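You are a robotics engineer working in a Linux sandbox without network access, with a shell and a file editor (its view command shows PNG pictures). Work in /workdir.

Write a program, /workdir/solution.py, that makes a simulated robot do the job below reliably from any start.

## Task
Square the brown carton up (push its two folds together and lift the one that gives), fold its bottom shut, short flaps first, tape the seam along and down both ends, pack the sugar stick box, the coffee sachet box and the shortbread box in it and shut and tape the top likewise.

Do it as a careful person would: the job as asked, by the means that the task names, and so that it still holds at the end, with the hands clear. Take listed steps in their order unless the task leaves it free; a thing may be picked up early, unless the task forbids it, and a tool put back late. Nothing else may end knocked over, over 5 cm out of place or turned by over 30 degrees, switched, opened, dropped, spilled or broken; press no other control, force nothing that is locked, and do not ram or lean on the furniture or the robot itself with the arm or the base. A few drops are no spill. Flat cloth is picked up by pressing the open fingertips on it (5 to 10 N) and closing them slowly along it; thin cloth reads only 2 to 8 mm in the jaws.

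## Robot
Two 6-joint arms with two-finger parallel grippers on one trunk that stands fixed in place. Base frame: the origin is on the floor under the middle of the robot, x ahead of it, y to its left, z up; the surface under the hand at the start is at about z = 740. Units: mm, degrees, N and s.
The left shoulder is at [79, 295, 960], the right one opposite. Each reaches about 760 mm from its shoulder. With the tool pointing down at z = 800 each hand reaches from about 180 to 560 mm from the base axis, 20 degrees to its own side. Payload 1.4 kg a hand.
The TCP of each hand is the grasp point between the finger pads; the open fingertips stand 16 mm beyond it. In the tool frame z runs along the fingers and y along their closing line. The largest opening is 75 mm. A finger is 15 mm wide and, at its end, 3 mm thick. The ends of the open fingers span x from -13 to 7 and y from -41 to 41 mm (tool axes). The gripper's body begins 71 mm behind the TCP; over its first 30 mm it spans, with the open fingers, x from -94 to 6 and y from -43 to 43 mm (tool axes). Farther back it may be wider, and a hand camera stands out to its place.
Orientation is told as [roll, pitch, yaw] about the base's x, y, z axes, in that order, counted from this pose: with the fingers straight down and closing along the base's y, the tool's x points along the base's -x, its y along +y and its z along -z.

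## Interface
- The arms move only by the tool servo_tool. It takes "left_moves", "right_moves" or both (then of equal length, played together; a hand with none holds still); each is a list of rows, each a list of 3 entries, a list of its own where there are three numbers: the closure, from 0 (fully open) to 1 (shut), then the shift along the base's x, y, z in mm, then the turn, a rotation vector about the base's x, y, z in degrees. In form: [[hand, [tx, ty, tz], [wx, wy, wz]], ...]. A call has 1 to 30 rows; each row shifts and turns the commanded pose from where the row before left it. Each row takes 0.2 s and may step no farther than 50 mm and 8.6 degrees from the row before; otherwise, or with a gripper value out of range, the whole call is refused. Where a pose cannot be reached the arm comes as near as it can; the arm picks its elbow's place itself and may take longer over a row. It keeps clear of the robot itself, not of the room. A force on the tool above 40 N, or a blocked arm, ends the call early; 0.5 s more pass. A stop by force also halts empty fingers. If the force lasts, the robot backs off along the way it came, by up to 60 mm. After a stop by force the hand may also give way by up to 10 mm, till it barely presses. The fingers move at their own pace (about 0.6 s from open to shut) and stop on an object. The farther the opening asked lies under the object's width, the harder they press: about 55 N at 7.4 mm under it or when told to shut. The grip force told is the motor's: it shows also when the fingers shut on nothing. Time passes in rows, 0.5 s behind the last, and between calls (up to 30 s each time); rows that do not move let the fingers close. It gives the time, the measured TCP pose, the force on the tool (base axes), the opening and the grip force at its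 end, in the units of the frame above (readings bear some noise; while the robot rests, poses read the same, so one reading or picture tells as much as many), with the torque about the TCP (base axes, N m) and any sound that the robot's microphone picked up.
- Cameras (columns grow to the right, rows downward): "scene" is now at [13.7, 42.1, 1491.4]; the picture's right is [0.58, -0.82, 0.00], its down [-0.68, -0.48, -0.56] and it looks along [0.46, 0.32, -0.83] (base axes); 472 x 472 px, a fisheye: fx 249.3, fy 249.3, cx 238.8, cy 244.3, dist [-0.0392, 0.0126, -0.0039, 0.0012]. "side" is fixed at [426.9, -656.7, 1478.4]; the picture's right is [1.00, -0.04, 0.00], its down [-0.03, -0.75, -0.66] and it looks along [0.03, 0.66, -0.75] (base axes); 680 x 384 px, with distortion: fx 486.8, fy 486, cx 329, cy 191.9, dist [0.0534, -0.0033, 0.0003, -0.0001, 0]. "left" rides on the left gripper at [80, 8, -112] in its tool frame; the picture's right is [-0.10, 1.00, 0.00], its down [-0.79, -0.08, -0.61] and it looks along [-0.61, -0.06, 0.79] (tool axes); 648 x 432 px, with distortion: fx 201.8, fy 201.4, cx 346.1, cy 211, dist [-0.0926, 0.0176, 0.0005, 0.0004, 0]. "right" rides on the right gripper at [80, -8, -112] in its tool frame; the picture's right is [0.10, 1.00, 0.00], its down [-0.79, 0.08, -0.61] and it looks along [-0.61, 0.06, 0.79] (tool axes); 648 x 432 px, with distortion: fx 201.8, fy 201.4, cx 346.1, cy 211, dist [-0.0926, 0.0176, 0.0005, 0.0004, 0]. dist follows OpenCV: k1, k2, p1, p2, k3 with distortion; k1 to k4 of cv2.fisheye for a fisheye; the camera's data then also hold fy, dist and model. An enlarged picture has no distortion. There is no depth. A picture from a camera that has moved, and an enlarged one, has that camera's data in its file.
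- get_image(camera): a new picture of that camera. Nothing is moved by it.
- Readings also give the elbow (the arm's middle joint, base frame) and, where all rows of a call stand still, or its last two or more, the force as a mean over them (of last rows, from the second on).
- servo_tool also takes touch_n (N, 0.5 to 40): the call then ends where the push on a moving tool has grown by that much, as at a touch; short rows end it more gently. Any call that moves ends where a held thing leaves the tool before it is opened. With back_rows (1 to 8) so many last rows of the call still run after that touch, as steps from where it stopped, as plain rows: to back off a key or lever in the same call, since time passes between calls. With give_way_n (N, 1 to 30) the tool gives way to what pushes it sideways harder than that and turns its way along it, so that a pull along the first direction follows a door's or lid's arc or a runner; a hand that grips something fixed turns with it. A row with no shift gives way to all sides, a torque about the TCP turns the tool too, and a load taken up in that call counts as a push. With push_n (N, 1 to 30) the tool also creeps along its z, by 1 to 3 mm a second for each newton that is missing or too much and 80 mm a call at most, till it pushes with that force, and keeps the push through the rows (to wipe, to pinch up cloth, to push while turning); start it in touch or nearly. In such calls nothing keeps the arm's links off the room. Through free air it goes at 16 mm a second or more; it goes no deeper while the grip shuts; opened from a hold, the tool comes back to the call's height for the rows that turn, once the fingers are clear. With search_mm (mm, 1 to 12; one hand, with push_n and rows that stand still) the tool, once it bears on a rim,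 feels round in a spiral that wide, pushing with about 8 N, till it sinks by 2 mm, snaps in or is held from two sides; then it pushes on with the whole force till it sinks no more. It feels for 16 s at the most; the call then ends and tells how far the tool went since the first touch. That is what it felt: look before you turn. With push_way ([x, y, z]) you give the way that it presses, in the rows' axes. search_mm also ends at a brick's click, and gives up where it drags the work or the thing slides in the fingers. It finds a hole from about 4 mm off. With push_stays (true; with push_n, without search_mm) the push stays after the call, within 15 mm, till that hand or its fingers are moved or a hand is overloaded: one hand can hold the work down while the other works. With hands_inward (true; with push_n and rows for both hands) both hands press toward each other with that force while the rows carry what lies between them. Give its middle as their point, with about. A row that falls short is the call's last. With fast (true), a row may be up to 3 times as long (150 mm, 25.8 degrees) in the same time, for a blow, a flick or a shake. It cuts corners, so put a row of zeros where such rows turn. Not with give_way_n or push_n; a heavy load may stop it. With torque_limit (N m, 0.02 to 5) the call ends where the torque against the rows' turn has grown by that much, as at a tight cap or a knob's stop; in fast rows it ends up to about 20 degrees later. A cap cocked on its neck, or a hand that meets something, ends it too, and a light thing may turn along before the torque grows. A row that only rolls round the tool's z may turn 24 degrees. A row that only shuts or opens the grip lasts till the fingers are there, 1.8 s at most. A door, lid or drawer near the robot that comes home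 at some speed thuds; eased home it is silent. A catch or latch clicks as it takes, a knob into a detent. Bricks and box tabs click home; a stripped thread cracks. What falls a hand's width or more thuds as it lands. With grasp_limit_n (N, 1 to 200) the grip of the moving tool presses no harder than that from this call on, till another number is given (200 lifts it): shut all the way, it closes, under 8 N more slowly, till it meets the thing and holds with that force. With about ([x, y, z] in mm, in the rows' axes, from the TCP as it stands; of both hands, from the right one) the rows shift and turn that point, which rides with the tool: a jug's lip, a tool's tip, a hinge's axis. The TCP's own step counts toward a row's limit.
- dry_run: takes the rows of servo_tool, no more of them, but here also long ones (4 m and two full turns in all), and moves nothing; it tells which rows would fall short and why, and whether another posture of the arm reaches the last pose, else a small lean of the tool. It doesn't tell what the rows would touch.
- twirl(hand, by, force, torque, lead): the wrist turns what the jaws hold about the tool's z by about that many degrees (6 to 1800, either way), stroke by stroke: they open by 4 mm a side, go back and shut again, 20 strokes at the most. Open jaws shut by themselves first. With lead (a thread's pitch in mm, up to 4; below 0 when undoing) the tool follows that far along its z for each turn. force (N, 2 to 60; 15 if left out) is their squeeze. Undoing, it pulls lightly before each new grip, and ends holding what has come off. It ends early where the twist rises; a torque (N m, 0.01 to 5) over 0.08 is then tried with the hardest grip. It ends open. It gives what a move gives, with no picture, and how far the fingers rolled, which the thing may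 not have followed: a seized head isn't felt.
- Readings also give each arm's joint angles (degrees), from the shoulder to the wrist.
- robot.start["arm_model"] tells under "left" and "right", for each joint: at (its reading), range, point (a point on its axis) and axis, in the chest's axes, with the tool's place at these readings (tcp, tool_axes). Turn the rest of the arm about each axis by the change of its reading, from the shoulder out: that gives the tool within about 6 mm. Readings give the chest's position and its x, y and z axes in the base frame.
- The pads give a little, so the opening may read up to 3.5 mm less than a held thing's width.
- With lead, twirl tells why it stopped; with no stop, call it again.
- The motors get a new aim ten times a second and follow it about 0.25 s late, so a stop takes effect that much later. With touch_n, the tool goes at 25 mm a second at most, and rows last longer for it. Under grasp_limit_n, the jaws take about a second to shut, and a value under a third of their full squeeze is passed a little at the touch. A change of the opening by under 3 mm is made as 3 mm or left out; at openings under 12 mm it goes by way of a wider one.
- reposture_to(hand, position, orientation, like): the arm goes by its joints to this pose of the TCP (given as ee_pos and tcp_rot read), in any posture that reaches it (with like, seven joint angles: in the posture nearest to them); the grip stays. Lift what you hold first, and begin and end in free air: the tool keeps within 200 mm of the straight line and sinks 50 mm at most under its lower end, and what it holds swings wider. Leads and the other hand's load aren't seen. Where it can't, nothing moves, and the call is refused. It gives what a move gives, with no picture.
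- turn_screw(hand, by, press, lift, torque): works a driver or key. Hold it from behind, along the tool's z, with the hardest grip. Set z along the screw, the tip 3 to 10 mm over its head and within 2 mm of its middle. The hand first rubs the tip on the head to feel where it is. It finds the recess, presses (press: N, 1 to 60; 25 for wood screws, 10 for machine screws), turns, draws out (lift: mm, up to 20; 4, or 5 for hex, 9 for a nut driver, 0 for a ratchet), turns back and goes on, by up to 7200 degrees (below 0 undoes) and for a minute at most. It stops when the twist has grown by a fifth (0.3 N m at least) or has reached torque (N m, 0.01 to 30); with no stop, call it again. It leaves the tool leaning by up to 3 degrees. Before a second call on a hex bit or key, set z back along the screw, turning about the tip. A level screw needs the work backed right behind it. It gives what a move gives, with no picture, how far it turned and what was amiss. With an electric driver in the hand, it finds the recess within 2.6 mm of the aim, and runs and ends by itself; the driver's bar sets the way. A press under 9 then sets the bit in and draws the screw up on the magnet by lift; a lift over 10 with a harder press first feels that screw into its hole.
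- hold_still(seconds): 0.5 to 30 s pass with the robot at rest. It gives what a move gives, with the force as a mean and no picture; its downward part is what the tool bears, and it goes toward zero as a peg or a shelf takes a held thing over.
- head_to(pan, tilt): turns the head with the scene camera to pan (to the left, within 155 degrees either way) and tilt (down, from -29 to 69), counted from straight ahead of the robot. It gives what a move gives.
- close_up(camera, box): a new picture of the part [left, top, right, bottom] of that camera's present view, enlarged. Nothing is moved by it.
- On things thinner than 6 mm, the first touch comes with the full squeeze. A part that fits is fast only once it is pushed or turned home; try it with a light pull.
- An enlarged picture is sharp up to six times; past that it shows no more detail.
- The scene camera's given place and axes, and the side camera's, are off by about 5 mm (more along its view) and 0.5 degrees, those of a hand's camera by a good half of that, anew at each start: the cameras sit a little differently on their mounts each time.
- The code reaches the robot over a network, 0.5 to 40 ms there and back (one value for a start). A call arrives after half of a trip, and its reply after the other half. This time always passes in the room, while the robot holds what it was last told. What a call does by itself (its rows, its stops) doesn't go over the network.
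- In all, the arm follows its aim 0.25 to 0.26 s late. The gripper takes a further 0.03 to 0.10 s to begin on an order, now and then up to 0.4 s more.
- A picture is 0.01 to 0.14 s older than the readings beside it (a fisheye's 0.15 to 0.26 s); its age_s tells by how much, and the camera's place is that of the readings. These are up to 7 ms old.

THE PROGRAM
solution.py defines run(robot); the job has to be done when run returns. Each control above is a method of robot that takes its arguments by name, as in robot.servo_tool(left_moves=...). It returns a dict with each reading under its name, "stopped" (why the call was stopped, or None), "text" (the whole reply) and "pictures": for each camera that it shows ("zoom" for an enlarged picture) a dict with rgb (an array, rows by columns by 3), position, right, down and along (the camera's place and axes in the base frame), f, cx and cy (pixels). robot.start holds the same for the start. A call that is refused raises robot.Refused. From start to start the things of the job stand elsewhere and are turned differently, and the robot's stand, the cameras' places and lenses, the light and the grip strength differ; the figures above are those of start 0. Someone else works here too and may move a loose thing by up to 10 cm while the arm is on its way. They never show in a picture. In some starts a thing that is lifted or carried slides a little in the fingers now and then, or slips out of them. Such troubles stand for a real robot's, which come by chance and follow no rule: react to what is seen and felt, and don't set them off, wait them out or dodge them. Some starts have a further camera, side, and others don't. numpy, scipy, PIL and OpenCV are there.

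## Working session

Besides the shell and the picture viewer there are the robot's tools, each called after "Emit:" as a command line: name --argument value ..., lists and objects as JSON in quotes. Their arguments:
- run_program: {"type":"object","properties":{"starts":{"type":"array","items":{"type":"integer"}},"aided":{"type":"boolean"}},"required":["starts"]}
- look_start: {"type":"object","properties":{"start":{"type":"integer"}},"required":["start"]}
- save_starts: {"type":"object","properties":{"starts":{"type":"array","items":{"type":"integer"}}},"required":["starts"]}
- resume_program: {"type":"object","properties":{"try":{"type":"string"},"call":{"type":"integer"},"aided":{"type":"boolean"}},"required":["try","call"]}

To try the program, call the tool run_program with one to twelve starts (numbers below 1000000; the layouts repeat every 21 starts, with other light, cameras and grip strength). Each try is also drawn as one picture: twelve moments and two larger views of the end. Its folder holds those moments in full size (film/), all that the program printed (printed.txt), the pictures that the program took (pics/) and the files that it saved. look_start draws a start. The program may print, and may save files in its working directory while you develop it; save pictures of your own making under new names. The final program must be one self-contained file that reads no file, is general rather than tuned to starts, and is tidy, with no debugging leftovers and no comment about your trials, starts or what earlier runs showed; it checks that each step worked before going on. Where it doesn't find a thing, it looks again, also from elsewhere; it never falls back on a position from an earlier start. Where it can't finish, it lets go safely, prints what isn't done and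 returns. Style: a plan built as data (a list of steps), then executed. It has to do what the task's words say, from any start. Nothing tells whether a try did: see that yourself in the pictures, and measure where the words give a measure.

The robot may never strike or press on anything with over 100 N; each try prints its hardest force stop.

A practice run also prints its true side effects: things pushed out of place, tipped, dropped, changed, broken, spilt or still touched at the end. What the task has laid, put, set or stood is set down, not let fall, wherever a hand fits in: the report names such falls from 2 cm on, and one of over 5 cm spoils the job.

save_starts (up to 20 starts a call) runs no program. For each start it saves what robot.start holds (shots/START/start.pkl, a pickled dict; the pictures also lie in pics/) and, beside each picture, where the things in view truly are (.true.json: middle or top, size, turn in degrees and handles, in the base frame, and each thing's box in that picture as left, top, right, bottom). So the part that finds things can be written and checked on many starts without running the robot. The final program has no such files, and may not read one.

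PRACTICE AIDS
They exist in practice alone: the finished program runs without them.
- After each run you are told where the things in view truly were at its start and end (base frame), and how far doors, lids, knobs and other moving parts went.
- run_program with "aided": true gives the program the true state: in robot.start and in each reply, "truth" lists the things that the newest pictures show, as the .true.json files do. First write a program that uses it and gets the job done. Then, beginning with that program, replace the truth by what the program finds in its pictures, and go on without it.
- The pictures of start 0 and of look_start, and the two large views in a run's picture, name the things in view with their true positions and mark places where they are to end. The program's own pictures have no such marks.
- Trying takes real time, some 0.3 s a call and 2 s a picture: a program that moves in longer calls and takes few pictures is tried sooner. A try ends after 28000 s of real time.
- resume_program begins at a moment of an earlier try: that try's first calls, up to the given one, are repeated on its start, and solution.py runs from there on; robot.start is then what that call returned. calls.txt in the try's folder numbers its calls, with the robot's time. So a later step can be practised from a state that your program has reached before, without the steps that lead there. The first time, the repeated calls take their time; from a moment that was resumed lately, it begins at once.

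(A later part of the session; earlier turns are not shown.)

```bash
cd /workdir; sed -n 1,400p src/e_job.py
```

```text
# ---------------------------------------------------------------- the job

def close_to(pose, other, distance=10.0, angle=5.0):
    return np.linalg.norm(pose.p - other.p) < distance and np.linalg.norm(turn_between(pose.R, other.R)) < angle


def wedge(carton, pitch, lean):
    """Fingers coming down from over the carton's left end, closing across it."""
    return rot(carton.a, pitch) @ rot(carton.n, -lean) @ pointing(-Z, -carton.a)


def on_left_flap(carton, angle, force=0.0, gap=0.0):
    radius, pitch, lean, swing = lookup(angle, [(30, 69, 16, 38, 16), (60, 65, 14, 38, 12), (90, 62, 8, 35, 5), (120, 64, 2, 30, 0), (150, 70, 0, 26, 0)])
    return pressing(carton.flap('left'), angle, radius, 0 * Z, rot(Z, swing) @ wedge(carton, pitch, lean), force, gap, 0.75)


def on_right_flap(carton, angle, force=0.0, gap=0.0):
    direction, tilt, roll = lookup(angle, [(10, 78, 26, -62), (98, 100, 18, -75)])
    return pressing(carton.flap('right'), angle, 62, 46 * carton.n, tilted(carton.yaw + direction, tilt, roll), force, gap)


def on_front_flap(carton, angle, force=0.0, gap=0.0):
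    return pressing(carton.flap('front'), angle, np.interp(angle, (30, 90), (66, 58)), 60 * carton.a, tilted(carton.yaw + 115, 42), force, gap)


def on_back_flap(carton, angle, force=0.0, gap=0.0):
    """Parted jaws, the farther finger on the back flap and the nearer one over the front flap."""
    flap, spot = carton.flap('back'), np.array([0, 26, 14.0])
    point = flap.hinge - 75 * carton.a + 61 * flap.along(angle) + (4 + gap) * flap.outward(angle)
    return placed(point, wedge(carton, -8, 44), spot, PARTED).pushing(-flap.outward(angle) * force * 72 / 61, spot)


def over_both_flaps(carton, pitch=0.0):
    return placed(carton.on_top(-75, 0, 6), wedge(carton, pitch, 42), grip=PARTED)


def by_long_flap(carton, side, angle=0.0):
    return pinching(carton.flap(side), angle, -103 * carton.a, 68 * carton.a, 65)


def by_handle(carton, angle=0.0):
    """The grasp on the back flap by which the open carton is held and carried."""
    return pinching(carton.flap('back'), angle, -30 * carton.a, 55 * carton.a, 66)


def by_right_flap(carton, angle=0.0):
    return pinching(carton.flap('right'), angle, 0 * Z, 35 * carton.n)


def box_grasp(box, way, lean):
    """Jaws across a box, the fingers leaning along it, one way or the other."""
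    along = way * box.axes[:, 0]
    R = rot(np.cross(Z, along), -lean) @ pointing(-Z, -along)
    return Pose(box.centre + (box.size[2] / 2 - 8) * Z - 8 * along, R, OPEN)


def dragging(arm, point, force=0 * Z):
    """One fingertip of the parted jaws on top of a thing, the arm stretched as need be."""
    R, spot = tilted(heading(point - arm.base), 25, -55 * arm.sign), TIP + [0, 17 * arm.sign, 0]
    return arm.eased(placed(point, R, spot, 0.6), spot, 12).pushing(force, spot)


# where the carton stands to be folded and packed, to be taped, and to be tipped over
FOLDING_PLACE, TAPING_PLACE, TIPPING_PLACE = Carton(440, -80, -42), Carton(440, -80, -35), Carton(448, -95, -45)
# how far the roller lies across the seam from where the joints tell, by the gun's lean
WRIST_GIVE = [(-22, -8), (12, 0), (35, 3), (54, 9)]
FACING = -8
BRACE = 0.85
PACKING_LEAN = 22
LEANS = (PACKING_LEAN, 30, 42, 6)
# where each box goes: across the carton, height over its floor, and how far the hand leans off the wall
PACKING = {'sugar stick box': (37, 0, 8), 'coffee sachet box': (-33, 0, -7), 'shortbread box': (-30, 40, -4)}


class Job:
    def __init__(self, robot):
        self.body = Body(robot)
        self.left, self.right = self.body.arms
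        self.go, self.move = self.body.go, self.body.move
        self.eyes = Eyes(self.body)
        self.room = self.carton = self.gun = self.gun_home = self.gun_hold = self.gun_in_hand = self.box_in_hand = None
        self.goods, self.packed, self.strokes = {}, set(), 0
        self.offset = self.trim = 0 * Z

    # ------------------------------------------------------------ looking and getting there

    def obstacles(self):
        things = [self.gun, *self.goods.values(), *(self.room.fixtures if self.room else [])]
        return [box for box in things if box is not None] + (self.carton.panels() if self.carton else [])

    def travel(self, arm, goal):
        self.body.travel(arm, goal, self.obstacles())

    def park(self, *arms):
        for arm in arms or self.body.arms:
            goal = Pose(np.array([260, -520.0 * arm.sign, 980]), tilted(-25 * arm.sign, 25), OPEN)
            if not close_to(arm.pose, goal):
                self.travel(arm, goal)

    def idle(self, arm):
        return not arm.pose.wrench.any() and not (arm.aim.grip == SHUT and self.body.opening(arm) > 1.2)

    def search(self, what, see, known):
        """What a look finds. Failing that, look all over the table and from elsewhere, idle hands out of the way."""
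        thing = see(not known)
        for pan in (FACING, FACING + 25, FACING - 25):
            if thing is not None:
                return thing
            for arm in filter(self.idle, self.body.arms):
                self.park(arm)
            self.eyes.face(pan)
            thing = see(True)
            if pan != FACING:
                self.eyes.face(FACING)
        if thing is None:
            raise Trouble(f'the {what} is not to be seen')
        return thing

    def see_carton(self):
        self.carton = self.search('carton', partial(self.eyes.carton, self.carton), self.carton)
        return self.carton

    def see_gun(self):
        self.gun = self.search('tape gun', partial(self.eyes.gun, self.gun), self.gun)
        return self.gun

    def see_goods(self):
        guesses = {name: self.goods.get(name) for name in GOODS if name not in self.packed}
        self.goods = self.search(' or '.join(guesses), partial(self.eyes.goods, guesses), all(guesses.values()))
        return self.goods

    def approach(self, see, poses):
        """Bring hands to their poses by a thing, and follow it if it has been moved meanwhile."""
        for _ in range(5):
            thing = see()
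            behind = {arm: pose for arm, pose in poses(thing).items() if not close_to(arm.pose, pose, 15, 7)}
            if not behind:
                return thing
            for arm, pose in behind.items():
                self.travel(arm, pose)
        raise Trouble('the thing does not stay in its place')

    def let_go(self):
        """Put down what the hands hold, and take them clear."""
        for arm in self.body.arms[::-1]:
            self.body.resync(arm, arm.aim.grip)
            if self.body.opening(arm) < 12:
                arm.unload()
            with suppress(Trouble):
                if not len(arm.load):
                    pose = arm.pose.gripping(min(arm.pose.grip, HALF))
                    self.go(arm, pose, pose, arm.eased(pose.backed(70)))
                    continue
                self.go(arm, arm.bearing(arm.eased(arm.pose.shifted(70 * Z))))
            with suppress(Trouble):
                self.rest_gun() if arm is self.right else self.put_box(*self.box_in_hand)
        for arm in self.body.arms:
            with suppress(Trouble):
                self.park(arm)

    def together(self, stages, **options):
        """Lead both hands through stages, each of which has a pose for either."""
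        self.move({arm: [stage[arm] for stage in stages] for arm in self.body.arms}, **options)

    def settle(self, arm, pose):
        """Correct the aim until the hand has really got to a pose; gives the correction."""
        shift = np.zeros(3)
        for _ in range(3):
            self.go(arm, pose.shifted(shift), step=12)
            error = pose.p - self.body.measured(arm).p
            if np.linalg.norm(error) < 4:
                break
            if np.linalg.norm(error) > 30:
                raise Trouble(f'the {arm.side} hand is held back')
            shift = shift + error
        return shift

    # ------------------------------------------------------------ holding flaps

    def shut_on_flap(self, arm, *path):
        try:
            self.go(arm, *path, grasp_limit_n=200)
        except Slipped:
            self.go(arm, path[-1], step=10)
        if not 1.2 < self.body.opening(arm) < 6:
            raise Trouble(f'the {arm.side} hand has not got the flap (jaws at {self.body.opening(arm)} mm)')

    def take_flap(self, arm, pose):
        self.go(arm, pose.backed(70).gripping(OPEN), pose.gripping(OPEN))
        self.shut_on_flap(arm, pose.gripping(HALF), pose)

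    def leave_flap(self, arm, back=80):
        pose = arm.pose.relaxed().gripping(0.55)
        self.go(arm, arm.pose.relaxed(), pose, pose, pose.backed(back))

    def bend(self, arm, grasp, start, end):
        self.go(arm, *[grasp(angle) for angle in np.linspace(start, end, 6)[1:]], turn=4.5)

    def crease(self, side, start):
        """Bend the long flap in the left hand so far in, and for so long, that it stays half shut."""
        grasp = partial(by_long_flap, self.carton, side)
        self.bend(self.left, grasp, start, 66)
        self.carton.flaps[side] = 37.0
        self.body.wait(10)
        self.bend(self.left, grasp, 66, 38)
        self.leave_flap(self.left, 75)

    def push_flap(self, arm, touch, start, end, brace=BRACE):
        """Push a flap over as hard as it takes, while the other hand holds the carton against a share of the push."""
        base = self.body.arms[arm is self.left]
        holding, shift, extra = base.pose, 0 * Z, 0.0
        rest = self.body.measured(base).p
        self.go(arm, touch(start, 0, 4), step=8)
        for angle in np.linspace(start, end, round((end - start) / 12) + 1):
            for _ in range(3):
                pose = touch(angle, np.interp(angle - start, (0, 12 + start / 2, 45, 120), (3.5, 8.5, 8.5, 5)) + extra)
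                against = holding.pushing(-brace * pose.wrench[:3] * [1, 1, 0], holding.R.T @ (pose.p + pose.R @ TIP - holding.p))
                self.move({arm: [pose.shifted(shift)], base: [against]}, step=10)
                lag = pose.p - self.body.measured(arm).p + self.body.measured(base).p - rest
                push = unit(pose.wrench[:3])
                behind = lag @ push
                if np.linalg.norm(lag - min(behind, 0) * push) > 35:
                    raise Trouble('the flap is stuck')
                extra = np.clip(extra + behind / 6, -2, 5) if angle > start else 0.0
                shift = 0.8 * shift + 0.5 * (lag - behind * push)
                if behind < 8:
                    break
        self.go(base, holding)
        return shift

    # ------------------------------------------------------------ steps

    def survey(self):
        self.park()
        self.eyes.face(FACING)
        self.eyes.learn_wood()
        self.eyes.calibrate()
        self.room = self.eyes.room()
        self.see_carton()
        self.see_goods()
        self.see_gun()

    def best_grasp(self, box, leans, others):
        """The way and lean at which the left hand takes a box best, or None."""
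        left, rated = self.left, []
        for way, lean in ((way, lean) for lean in leans for way in (1, -1)):
            pose = box_grasp(box, way, lean)
            reach = min(left.margin(pose.shifted(height * Z)) for height in (0, 70))
            if reach > 6:
                room = left.clearance([left.joints(pose)], OPEN, others, np.array([[0, 0, 0, 0]]))[0]
                rated.append((min(reach, 20) + 3 * min(room, 6) - abs(lean - PACKING_LEAN) / 10, room, way, lean))
        return max(rated)[2:] if rated and max(rated)[1] > -6 else None

    def others(self, name):
        return [box for box in self.obstacles() if box is not self.goods[name]]

    def squaring_place(self):
        """The nearest place of the flat carton at which both hands have room to square it up."""
        carton, nearest = self.carton, max(415, self.room.front + 100)
        return replace(carton, x=np.clip(carton.x, nearest, 450),
                       y=np.clip(carton.y, -240, -195), yaw=np.clip(carton.yaw, -80, -76))

    def work_space(self):
        """Boxes that cover the table where the carton is going to be handled."""
        carton, boxes = self.carton, []
        if carton.corner < 60:
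            place = self.squaring_place()
            stages = [carton.between(place, k) for k in (0, .5, 1)]
            boxes = [on_table(stage.x, stage.y, stage.yaw, (LENGTH + WIDTH + 20, 290, 100)) for stage in stages]
            boxes.append(on_table(*place.at(-LENGTH)[:2], place.yaw, (90, 110, 100)))
            carton = place.standing_at(place.at(-WIDTH / 2 - 14))
        stages = [carton.between(FOLDING_PLACE, k) for k in (0, .5, 1)]
        return boxes + [on_table(stage.x, stage.y, stage.yaw, (LENGTH + 50, 280, 100)) for stage in stages]

    def well_placed(self, box, others):
        return (min(space.distance(box.points(4)).min() for space in self.work_space()) > 0
                and self.best_grasp(box, [PACKING_LEAN], others) is not None)

    def free_places(self, name):
        """Places for a box where it is out of the way and easy to take, the nearest first."""
        box, others, places = self.goods[name], self.others(name), []
        for x in np.arange(self.room.front + 50, 600, 25):
            for y in np.arange(100, self.room.left - 50, 25):
                for yaw in (0, -45, -90, 45):
                    place = on_table(x, y, yaw, box.size)
                    roomy = on_table(x, y, yaw, box.size + [30, 75, 0]).points(5)
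                    corners = place.points()
                    if (corners[:, 0].min() > self.room.front + 20 and corners[:, 1].max() < self.room.left - 20
                            and all(other.distance(roomy).min() > 0 for other in others)):
                        places.append(place)
        places.sort(key=lambda place: np.linalg.norm(place.centre - box.centre))
        return (place for place in places if self.well_placed(replace(place, size=place.size + [30, 30, 0]), others))

    def take_box(self, name, leans):
        """Lift a box with the left hand; gives the lean of the grasp."""
        left = self.left

        def grasp(goods):
            choice = self.best_grasp(goods[name], leans, self.others(name))
            if choice is None:
                raise Trouble(f'the {name} cannot be taken where it is')
            return choice

        goods = self.approach(self.see_goods, lambda goods: {left: box_grasp(goods[name], *grasp(goods)).shifted(70 * Z)})
        box, choice = goods[name], grasp(goods)
        pose = box_grasp(box, *choice)
        self.go(left, pose.shifted(45 * Z), pose, step=14)
        self.go(left, pose.gripping(SHUT), grasp_limit_n=18)
        if abs(self.body.opening(left) + 2 - box.size[1]) > 6:
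            self.go(left, pose, pose, pose.shifted(70 * Z))
            raise Trouble(f'the left hand has not got the {name}')
        balls = box.centre + np.outer((-40, 0, 40), box.axes[:, 0])
        left.load = np.c_[(balls - pose.p) @ pose.R, [28] * 3]
        left.weight, left.mass_centre = GOODS_WEIGHT, left.load[1, :3]
        self.box_in_hand = name, self.goods.pop(name), choice[1]
        self.go(left, left.bearing(pose.gripping(SHUT).shifted(70 * Z)), step=15)
        return choice[1]

    def set_box_down(self, pose, width):
        left = self.left
        pose = pose.gripping(SHUT)
        above = left.eased(pose.shifted(45 * Z), spare=16)
        shift = self.settle(left, left.bearing(above))
        self.go(left, left.bearing(left.eased(pose.shifted(shift + 10 * Z))), pose.shifted(shift * [1, 1, 0] - 3 * Z), step=8)
        left.unload()
        pose = pose.gripping(1 - (width + 11) / JAWS)
        self.go(left, pose, pose, above.gripping(pose.grip), step=12)

    def put_box(self, name, place, lean):
        """Set the box in the left hand down on the table."""
        left, poses = self.left, [box_grasp(place, way, lean) for way in (1, -1)]
        pose = max(poses, key=lambda pose: min(left.margin(pose), left.margin(pose.shifted(70 * Z))))
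        self.travel(left, pose.gripping(SHUT).shifted(70 * Z))
        self.set_box_down(pose, place.size[1])
        self.goods[name] = place

    def drag_nearer(self, name):
        """Draw a box that is out of reach toward the left arm by a fingertip on its top."""
        def plan(goods):
            box, others, rated = goods[name], self.others(name), []
            for arm in self.body.arms:
                for way in (1, -1):
                    start = box.centre + way * (box.size[0] / 2 - 26) * box.axes[:, 0] + box.size[2] / 2 * Z
                    if min(arm.margin(dragging(arm, start + height * Z)) for height in (0, 50)) < 6:
                        continue
                    for direction in heading(self.left.base - start) + np.arange(-75, 76, 15):
                        for length in (60, 110, 160):
                            end = start + length * toward(direction)
                            swept = on_table(*((start + end) / 2)[:2], direction, (length + 70, 70, 20)).points(6)
                            if arm.margin(dragging(arm, end)) > 6 and all(other.distance(swept).min() > 0 for other in others):
                                cost = max(np.linalg.norm((end - self.left.base)[:2]), 470) + length / 10
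                                rated.append((cost - 20 * way * box.axes[:, 0] @ toward(direction), arm, start, end))
            if not rated:
                raise Trouble(f'the {name} is out of reach')
            return min(rated, key=lambda option: option[0])[1:]

        def waiting(goods):
            arm, start, _ = plan(goods)
            return {arm: dragging(arm, start + 50 * Z)}

        arm, start, end = plan(self.approach(self.see_goods, waiting))
        pull = -8 * Z + 3 * unit(end - start)
        self.go(arm, dragging(arm, start + 8 * Z), dragging(arm, start, -8 * Z), step=9)
        self.go(arm, *[dragging(arm, start + (end - start) * k, pull) for k in (.05, .3, .6, 1)], step=12)
        self.go(arm, dragging(arm, end), dragging(arm, end + 50 * Z))

    def tidy_goods(self):
        """Move the goods that are in the carton's way or out of reach."""
        for _ in range(12):
            goods = self.see_goods()
            astray = [name for name, box in goods.items() if not self.well_placed(box, self.others(name))]
            if not astray:
                return
            astray.sort(key=lambda name: np.linalg.norm(goods[name].centre - self.left.base))
            name = next((name for name in astray if self.best_grasp(goods[name], LEANS, self.others(name))), None)
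            if name is None:
                self.drag_nearer(astray[0])
            else:
                place = next(self.free_places(name), None)
                if place is None:
                    raise Trouble(f'there is no room for the {name}')
                self.put_box(name, place, self.take_box(name, LEANS))
            self.park()
        raise Trouble('the goods are not ready')

    def pack(self, name):
        left, (across, height, roll) = self.left, PACKING[name]
        self.take_box(name, [PACKING_LEAN])
        carton = self.see_carton()
        size, R = GOODS[name], wedge(carton, 0, PACKING_LEAN)

        def over(u, n, t, roll=0.0):
            return left.eased(Pose(carton.at(u, n, t), rot(carton.a, roll) @ R), spare=12)

        depth = -SHORT_HINGE + BOARD / 2 + height + size[2] - 8 + abs(roll) * .45
        entry = [over(5, 0, 195), over(15, 0, 140), over(30, 0, 100), over(36, across * .5, depth + 65, roll * .5)]
        self.travel(left, entry[0])
        self.go(left, *map(left.bearing, entry[1:]), step=14)
```

```bash
cd /workdir; sed -n 401,820p src/e_job.py
```

```text
        self.set_box_down(over(38, across, depth, roll), size[1])
        self.go(left, *[pose.gripping(left.pose.grip) for pose in entry[:0:-1]], over(5, 0, 175).gripping(left.pose.grip), step=16)
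        self.packed.add(name)
        self.park()

    def slide_carton(self):
        """Slide the flat carton to its place under a fingertip of each hand."""
        def fingers(carton, height=0.0, press=0.0, goal=None):
            poses = {}
            for arm in self.body.arms:
                point = carton.at(120 * arm.sign) * [1, 1, 0]
                pull = 0 * Z if goal is None else goal.at(120 * arm.sign) * [1, 1, 0] - point
                poses[arm] = dragging(arm, point + (TABLE + 11 + height) * Z, 4.5 * pull / max(np.linalg.norm(pull), 10) - press * Z)
            return poses

        for _ in range(4):
            carton, place = self.see_carton(), self.squaring_place()
            if np.hypot(carton.x - place.x, carton.y - place.y) < 16 and abs(carton.yaw - place.yaw) < 4:
                return
            carton = self.approach(self.see_carton, lambda carton: fingers(carton, 40))
            place = self.squaring_place()
            beyond = carton.between(place, 2)
            self.together([fingers(carton, 8), fingers(carton, 0, 8)], step=9)
            self.together([fingers(carton.between(place, k), 0, 8, beyond) for k in np.linspace(0, 1, 6)], step=10)
            self.together([fingers(place, 0, 8), fingers(place), fingers(place, 40)], step=12)
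            self.carton = place
        raise Trouble('the carton does not come to its place')

    def square_up(self):
        """Push the two folds together, lift the one that gives, and crease the tube well past square."""
        left, right = self.left, self.right

        def hands(carton):
            """Where the left fold is to be pushed to, the finger that stops it there, and the one by the right fold."""
            a, away = carton.a, np.cross(Z, carton.a)
            reach = LENGTH / 2 + WIDTH / 2 * cos_sin(carton.corner)[0]
            stop = carton.at(-reach - 14) * [1, 1, 0] + TABLE * Z
            upright = pointing(-Z, -away)
            leaning = left.eased(touching(stop - 3 * a, -Z, rot(away, -32) @ upright), TIP, 14).R
            return stop, touching(stop - 3 * a, -Z, leaning), touching(stop + (2 * reach + 36) * a, -Z, rot(away, -4) @ upright)

        def waiting(carton):
            _, backing, lifter = hands(carton)
            return {left: backing.shifted(35 * Z), right: lifter.shifted(35 * Z)}

        carton = self.approach(self.see_carton, waiting)
        a, away = carton.a, np.cross(Z, carton.a)
        stop, backing, lifter = hands(carton)
        R = lifter.R
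        self.move({left: [backing.shifted(8 * Z), backing.pushing(-4 * Z), backing.pushing(-14 * Z)],
                   right: [lifter.shifted(8 * Z), lifter.pushing(-3 * Z)]}, step=8)
        backing = replace(backing, p=self.body.measured(left).p)
        lifter = lifter.shifted((self.body.measured(right).p - lifter.p) * Z)
        self.go(right, lifter.shifted(1.5 * Z), lifter.shifted(1.5 * Z - 31 * a).pushing(-4 * a), step=7)
        lifter = replace(lifter, p=self.body.measured(right).p * [1, 1, 0] + lifter.p * Z)
        spot = np.array([0, 5, 4.0])
        hinge = lifter.p + R @ spot - (WIDTH + 7) * a - 8.5 * Z
        for force, lift in ((12, 10), (18, 15), (23, 19), (26, 23), (26, 33)):
            self.move({left: [backing.pushing(0.7 * force * a - 14 * Z)] * 3,
                       right: [lifter.shifted(lift * Z).pushing(-force * a, spot)] * 3}, step=10)

        def fold(angle):
            c, s = cos_sin(angle)
            return hinge + WIDTH * (a * c + Z * s)

        def squeeze(angle):
            return np.interp(angle, (15, 30, 45, 60, 90), (21, 14, 9, 5.5, 2.5))

        def raising(angle):
            axes = rot(a, np.interp(angle, (30, 90), (0, 26))) @ R
            return placed(fold(angle) + 2 * Z, axes, spot).pushing(unit(stop - fold(angle)) * squeeze(angle), spot)

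        def raise_fold(angles):
            self.move({left: [backing.pushing(0.7 * squeeze(angle) * a - min(14, 4 + squeeze(angle)) * Z) for angle in angles],
                       right: [raising(angle) for angle in angles]}, step=12)

        def creasing(angle, share, down, side):
            axes = rot(a, 26 + 6 * share) @ rot(away, -41 * share + max(0, angle - 90) / 4) @ R
            contact = spot + share * np.array([0, 1, -6])
            place = fold(angle) + BOARD * cos_sin(angle)[1] * a + 2 * Z
            return placed(place, axes, contact).pushing(-side * cos_sin(angle)[1] * a - down * Z, contact)

        raise_fold(range(15, 46, 3))
        if (self.body.measured(right).p - right.pose.p) @ a > 16:
            self.go(right, *[placed(fold(angle) + 25 * a, R, spot) for angle in (45, 30, 15, 5)], step=12)
            raise Trouble('the fold did not give')
        raise_fold(range(50, 91, 5))
        self.go(right, *[creasing(90, k, 2 + 6 * k * k, 2.5) for k in np.linspace(.1, 1, 10)], step=10)
        self.go(left, backing.shifted(10 * Z - 12 * a), backing.shifted(100 * Z - 60 * a), step=15)
        self.carton = replace(carton, corner=135.0).standing_at(stop + (LENGTH / 2 - 60) * a)
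        self.park(left)
        self.go(right, *[creasing(angle, 1, 8, 2.5) for angle in np.linspace(90, 140, 10)], step=10)
        self.body.wait(20)
        self.go(right, *[creasing(angle, 1, 3.5, 1) for angle in np.linspace(140, 95, 8)], step=10)
        self.go(right, right.pose.relaxed().shifted(40 * a + 50 * Z), step=12)
        self.carton = replace(carton, corner=92.0).standing_at(stop + LENGTH / 2 * a)
        self.park(right)
        if not 72 < self.see_carton().corner < 112:
            raise Trouble('the carton does not stay square')

    def hook_flap(self):
        """Raise the lying carton's upper flap on one finger until the jaws can shut on it; gives the carton then."""
        left, hooked = self.left, 20.0 if self.carton.floored else 35.0

        def tipped(carton, by):
            """The carton tipped about its far edge, and drawn a little nearer."""
            c, s = cos_sin(by)
            shift = np.cross(Z, carton.a) * (carton.foot * (1 - c) + (WIDTH / 2 + BOARD) * s - by / 2)
            return replace(carton, tip=90 - by).standing_at(carton.centre + shift)

        def under(carton, by):
            R = by_handle(tipped(carton, hooked)).R
            return Pose(by_handle(tipped(carton, by)).p + np.interp(by, (0, hooked), (-12, JAWS / 2 - 4)) * R[:, 1], R, OPEN)

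        carton = self.approach(self.see_carton, lambda carton: {left: under(carton, 0).backed(75)})
        self.go(left, under(carton, 0).backed(70), *[under(carton, by) for by in np.linspace(0, hooked, 5)], step=14)
        pose = by_handle(tipped(carton, hooked))
        self.shut_on_flap(left, *[pose.shifted((1 - k) * (JAWS / 2 - 4) * pose.R[:, 1]).gripping(k) for k in np.linspace(.15, 1, 7)])
        return tipped(carton, hooked)

    def take_handle(self):
        carton = self.approach(self.see_carton, lambda carton: {self.left: by_handle(carton).backed(75).gripping(OPEN)})
        self.take_flap(self.left, by_handle(carton))
        return carton

    def stand_up(self):
        """Take the lying carton by its upper flap and stand it with that end up."""
        left, pose = self.left, by_handle(self.see_carton())
        start = self.take_handle() if min(left.margin(pose), left.margin(pose.backed(75))) > 4 else self.hook_flap()
        end = start.between(FOLDING_PLACE, 1)
        path = [by_handle(start.between(end, k)).shifted(22 * min(1, 4 * k) * Z).pushing(1.2 * Z) for k in np.linspace(0, 1, 9)[1:]]
        self.go(left, *path, step=20, turn=4)
        self.go(left, by_handle(end), step=8)
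        self.leave_flap(left)
        self.carton = end
        self.park()
        if self.see_carton().tip:
            raise Trouble('the carton does not stand')

    def move_gun(self, goal):
        """Carry the gun low over the table to another place, unless it is there."""
        right, end = self.right, gun_grasp(goal, FROM_BEHIND)
        for _ in range(3):
            if close_to(gun_grasp(self.see_gun(), FROM_BEHIND), end, 22, 12):
                return
            gun = self.approach(self.see_gun, lambda gun: {right: gun_grasp(gun, FROM_BEHIND).backed(80).gripping(OPEN)})
            self.gun_home = self.gun_home or gun
            self.take_gun(gun, FROM_BEHIND)
            self.go(right, right.bearing(right.pose.shifted(15 * Z)), right.bearing(end.shifted(15 * Z)), end, turn=5)
            self.leave_gun(goal)
            self.park()
        raise Trouble('the tape gun does not come to its place')

    def take_gun(self, gun, hold):
        right, pose = self.right, gun_grasp(gun, hold)
        self.go(right, pose.backed(70).gripping(OPEN), pose.gripping(OPEN))
        self.go(right, pose.gripping(HALF), pose, grasp_limit_n=200)
        if not 17 < self.body.opening(right) < 28:
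            raise Trouble('the right hand has not got the gun')
        right.load = np.c_[in_hand(GUN_BALLS[:, :3], hold), GUN_BALLS[:, 3]]
        right.weight, right.mass_centre, self.gun = GUN_WEIGHT, in_hand(GUN_MASS, hold), None
        self.gun_hold = hold

    def leave_gun(self, place):
        right, pose = self.right, self.right.pose.relaxed().gripping(0.2)
        self.go(right, pose, pose, pose.shifted(80 * Z))
        right.unload()
        self.gun = place

    def gun_stand(self):
        return on_table(max(455, self.room.front + 145), -422, 55, GUN_SIZE)

    def lay_gun_ready(self):
        self.move_gun(self.gun_stand())
        self.gun_home = self.gun_home or self.gun

    def put_gun_back(self):
        self.move_gun(self.gun_home)

    def fold_left_flap(self):
        """Bring the carton to its place, and bend the left flap in so far that it stays shut."""
        left, right = self.left, self.right
        carton = self.carton = replace(self.take_handle().between(FOLDING_PLACE, 1), corner=90.0)
        self.go(left, by_handle(carton, -4), step=10, turn=3)
        self.travel(right, by_right_flap(carton).backed(75).gripping(OPEN))
        self.take_flap(right, by_right_flap(carton))
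        self.bend(right, lambda angle: by_right_flap(carton, angle), 0, 22)
        carton.flaps = dict(carton.flaps, right=22.0)
        self.leave_flap(left)
        self.travel(left, on_left_flap(carton, 0, 0, 35))
        carton.flaps['left'] = 146.0
        self.push_flap(left, partial(on_left_flap, carton), 0, 146)
        self.body.wait(15)
        self.go(left, *[on_left_flap(carton, angle, 0, 4) for angle in np.linspace(146, 80, 5)],
                on_left_flap(carton, 60, 0, 30), on_left_flap(carton, 30, 0, 50), step=12)
        carton.flaps['left'] = 86.0

    def fold_right_flap(self):
        """Hold the right flap down until the front flap has come over it."""
        left, right = self.left, self.right
        carton = self.see_carton() if self.idle(right) else self.carton
        if carton.flaps['front']:
            return
        self.travel(left, by_long_flap(carton, 'front').backed(75).gripping(OPEN))
        self.take_flap(left, by_long_flap(carton, 'front'))
        if not self.idle(right):
            self.bend(right, lambda angle: by_right_flap(carton, angle), 22, 10)
            self.leave_flap(right, 60)
        carton.flaps['right'] = 10.0
        self.travel(right, on_right_flap(carton, 10, 0, 28))
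        carton.flaps['right'] = 98.0
        self.push_flap(right, partial(on_right_flap, carton), 10, 98)
        self.body.wait(8)
        self.bend(left, lambda angle: by_long_flap(carton, 'front', angle), 0, 32)
        self.go(right, on_right_flap(carton, 90, 0, 4), right.eased(on_right_flap(carton, 90).shifted(85 * Z), TIP), step=15)
        carton.flaps['right'] = 86.0
        self.crease('front', 32)

    def press_front_flap(self, brace):
        right, carton = self.right, self.carton
        carton.flaps['front'] = 37.0
        self.travel(right, on_front_flap(carton, 36, 0, 30))
        carton.flaps['front'] = 90.0
        self.push_flap(right, partial(on_front_flap, carton), 36, 90, brace)
        self.go(right, on_front_flap(carton, 90, 12), step=8)

    def fold_long_flaps(self):
        """Turn the carton for taping, press the front flap down with the right hand, and crease the back one."""
        left = self.left
        if self.carton.flaps['back']:
            return
        carton = self.approach(self.see_carton, lambda carton: {left: by_long_flap(carton, 'back').backed(75).gripping(OPEN)})
        self.take_flap(left, by_long_flap(carton, 'back'))
        self.carton = carton.between(TAPING_PLACE, 1)
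        self.go(left, by_long_flap(self.carton, 'back'), step=10, turn=2)
        self.press_front_flap(BRACE)
        self.crease('back', 0)

    def hold_flaps_shut(self):
        """Press the back flap down beside the front one, and level the left hand on both by feeling each."""
        left, right, carton = self.left, self.right, self.see_carton()
        carton.flaps['back'] = 37.0
        if self.idle(right):
            self.press_front_flap(0)
        self.travel(left, on_back_flap(carton, 36, 0, 22))
        carton.flaps['back'] = 90.0
        shift = self.push_flap(left, partial(on_back_flap, carton), 36, 90, 0) * [1, 1, 0]

        def fingertips(pitch):
            self.go(left, left.firmly(over_both_flaps(carton, pitch).shifted(shift), -Z), turn=4)
            hand = self.body.measured(left)
            return [(hand.p + hand.R @ (TIP + side * 26 * Y) - carton.on_top())[2] for side in (1, -1)]

        far, near = fingertips(-9)[0], fingertips(7)[1]
        print('   tips', round(far, 1), round(near, 1))
        if max(far, near) > 25 or abs(far - near) > 12:
            raise Trouble('the long flaps do not shut')
        fingertips(far - near - 1.3)
        self.go(right, on_front_flap(carton, 80, 0, 20), on_front_flap(carton, 60, 0, 40), step=25)

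    def roller(self, u, above, lean, force=0 * Z, across=0.0):
        """The right hand's pose that has the gun's roller at a place by the carton's top."""
        across = across - lookup(lean, WRIST_GIVE)[0] + (0, 6, -6)[self.strokes % 3]
        (spot, hold), point = self.gun_in_hand, self.carton.on_top(u, across, above) + self.offset + self.trim
        poses = [placed(point, hanging(-self.carton.a, lean + more) @ hold, spot) for more in range(0, 14, 2)]
        pose = next((pose for pose in poses if self.right.margin(pose) > 8), poses[-1])
        return self.right.bearing(pose).pushing(force, spot)

    def draw(self, *stages, step=8):
        """Lead the roller through stages. Where it strays, trim the aim; where it bears on the carton, note the surface."""
        self.go(self.right, *[self.roller(*stage) for stage in stages], step=step)
        hand, pose = self.body.measured(self.right), self.right.pose
        error = pose.p - self.trim - hand.p + (pose.R - hand.R) @ self.gun_in_hand[0]
        if np.linalg.norm(error) > 35:
            raise Trouble('the tape gun is held back')
        push = unit(stages[-1][3]) if len(stages[-1]) > 3 else 0 * Z
        self.offset = self.offset - push * (error @ push)
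        self.trim = self.trim + 0.8 * (error - push * (error @ push))
        return np.linalg.norm(error)

    def bring_roller(self, *stages):
        """Draw through the air, until the roller is really at the last stage."""
        for _ in range(4):
            if self.draw(*stages) < 3.5:
                return
            stages = stages[-1:]

    def lift_gun(self):
        """Take the gun, and find how it sits in the fingers by setting its roller on the top, off the seam."""
        right = self.right
        gun = self.approach(self.see_gun, lambda gun: {right: gun_grasp(gun, FROM_AHEAD).backed(80).gripping(OPEN)})
        self.take_gun(gun, FROM_AHEAD)
        self.go(right, *[right.bearing(right.pose.shifted(height * Z)) for height in (40, 90)])
        self.gun_in_hand = in_hand(GUN_ROLLER, FROM_AHEAD), FROM_AHEAD
        self.offset = self.trim = 0 * Z
        self.travel(right, self.roller(85, 50, 12, across=-48))
        self.go(right, self.roller(85, 25, 12, across=-48), self.roller(85, 2, 12, -2 * Z, -48), step=7)
        self.body.wait(1)
        hand, (spot, hold) = self.body.measured(right), self.gun_in_hand
        seen = self.eyes.roller(hand, hand.p + hand.R @ spot, hand.R @ hold.T, self.see_carton().on_top(above=ROLLER_RADIUS)[2])
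        if seen is None:
            raise Trouble('the roller is not to be seen on the carton')
        point, axes = seen
        self.gun_in_hand = hand.R.T @ (point - hand.p), axes.T @ hand.R
        self.go(right, self.roller(90, 35, 12, across=-40), self.roller(175, 35, 0), self.roller(170, -50, -22))

    def tape_seam(self):
        """Draw tape up the right end, along the seam and down the left end."""
        left, carton, draw = self.left, self.carton, self.draw
        a, n, end = carton.a, carton.n, LENGTH / 2 + BOARD + ROLLER_RADIUS
        self.bring_roller((end + 14, -62, -22))
        self.bring_roller((end + 10, -54, -22))
        draw((end, -52, -22), (end, -50, -22, -5 * a), step=5)
        draw((end, -30, -22, -5 * a), step=4)
        draw((end, -10, -22, -5 * a), step=4)
        self.go(self.right, self.roller(end, 8, -22, -5 * a), self.roller(end, 22, -22, -4 * a), step=5)
        self.bring_roller((100, 30, -10), (104, 24, 18))
        draw((104, 8, 18), (104, 8, 18), (104, 12, 18, -2 * Z), (104, 12, 18, -6 * Z), step=5)
        draw((114, 12, 18, -6 * Z), step=4)
        draw((74, 12, 22, -6 * Z), step=4)
        draw((44, 12, 25, -6 * Z), step=4)
        lifted = left.pose.relaxed().shifted(8 * Z)
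        hold = placed(carton.on_top(-30, 68, 3), tilted(carton.yaw - 45, 52, -45))
        self.go(left, lifted, lifted, lifted.shifted(-35 * a), lifted.shifted(40 * n - 70 * a + 20 * Z).gripping(HALF),
                hold.shifted(70 * n - 60 * a + 35 * Z), hold.shifted(20 * n + 35 * Z), hold.shifted(15 * Z),
                left.firmly(hold, -Z), step=25)
        self.see_carton()
        draw((-36, 12, 35, -6 * Z), step=4)
        draw((-100, 12, 46, -6 * Z), step=4)
        draw((-117, 12, 48, -6 * Z), step=4)
        self.bring_roller((-118, 18, 50), (-end - 14, 20, 52))
        self.bring_roller((-end - 12, -12, 54))
        draw((-end, -12, 54), (-end, -12, 54, 5.2 * a))
        draw((-end, -32, 54, 5.2 * a), step=4)
        draw((-end, -52, 54, 5.2 * a), step=4)
        self.go(self.right, self.roller(-end, -50, 35, 3 * a), turn=3)
        draw((-end - 30, -50, 35))
        self.go(left, hold.shifted(15 * Z), hold.shifted(70 * n - 60 * a + 35 * Z))
        self.park(left)

    def rest_gun(self):
        right, stand = self.right, self.gun_stand()
        if len(right.load):
            pose = gun_grasp(stand, self.gun_hold)
            self.travel(right, pose.shifted(90 * Z))
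            self.go(right, right.bearing(pose.shifted(25 * Z)), pose.shifted(2 * Z), step=15)
            self.leave_gun(stand)
        self.park()

    def check_tape(self):
        bare = self.eyes.bare_seam(self.see_carton())
        self.strokes = self.strokes + 1 if bare else 0
        if bare:
            raise Trouble(f'{bare} mm of the seam are bare')

    def lay_down(self):
        """Squeeze the taped carton by its ends and tip it over backward, its open end toward the robot."""
        left, right = self.left, self.right

        def squeezing(carton, back, height, force=0.0, gap=0.0):
            point = carton.at(0, back - 50) * [1, 1, 0] + (TABLE + height) * Z
            axes = {left: tilted(carton.yaw - 42, 62, 30), right: tilted(carton.yaw + 112, 60, 75)}
            return {arm: touching(point + arm.sign * (LENGTH / 2 + BOARD + gap) * carton.a, -arm.sign * carton.a, R)
                    .pushing(force * (Z / 15 - arm.sign * carton.a)) for arm, R in axes.items()}

        def follow(stages, step):
            self.together([squeezing(carton.between(TIPPING_PLACE, share), *stage) for share, *stage in stages], step=step)

        if self.see_carton().floored:
            return
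        carton = self.approach(self.see_carton, lambda carton: squeezing(carton, 0, 122, 0, 40))
        follow([(0, 0, 122, 0, 4), (0, 0, 122, 10)], 8)
        follow([(0, 5, 175, 10), (.3, 15, 200, 10), (1, 25, 200, 10), (1, 35, 185, 10), (1, 60, 135, 10)], 6)
        follow([(1, 60, 138), (1, 60, 148, 0, 40)], 8)
        self.carton = carton.between(TIPPING_PLACE, 1)
        self.park()
        if not self.see_carton().floored:
            raise Trouble('the carton has not tipped over')


# ---------------------------------------------------------------- the plan

@dataclass(eq=False)
class Step:
    """Something to do, and the steps that lead up to it again after trouble."""
    name: str
    action: Callable
    lead_up: list = field(default_factory=list)


def shutting(end):
    """The steps that fold and tape one end of the carton."""
    ready = Step('lay the tape gun ready', Job.lay_gun_ready)
    hold = Step(f'hold the {end} shut', Job.hold_flaps_shut)
    lift = Step(f'take the tape gun to the {end}', Job.lift_gun, [ready, hold])
    tape = Step(f'tape the {end}', Job.tape_seam, [ready, hold, lift])
    rest = Step(f'lay the tape gun beside the {end}', Job.rest_gun)
    return [ready,
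            Step(f'fold the left {end} flap', Job.fold_left_flap),
            Step(f'fold the right {end} flap', Job.fold_right_flap),
            Step(f'fold the long {end} flaps', Job.fold_long_flaps),
            hold, lift, tape, rest,
            Step(f'see that the {end} is taped', Job.check_tape, [ready, hold, lift, tape, rest])]


CLEARING = [Step('set the goods ready', Job.tidy_goods), Step('slide the carton into place', Job.slide_carton)]
PLAN = [
    Step('look round', Job.survey),
    *CLEARING,
    Step('square the carton up', Job.square_up, CLEARING),
    Step('stand the carton bottom up', Job.stand_up),
    *shutting('bottom'),
    Step('lay the carton down', Job.lay_down),
    Step('stand the carton upright', Job.stand_up),
    *[Step(f'pack the {name}', partial(Job.pack, name=name), CLEARING[:1]) for name in GOODS],
    *shutting('top'),
    Step('put the tape gun back', Job.put_gun_back),
]
```

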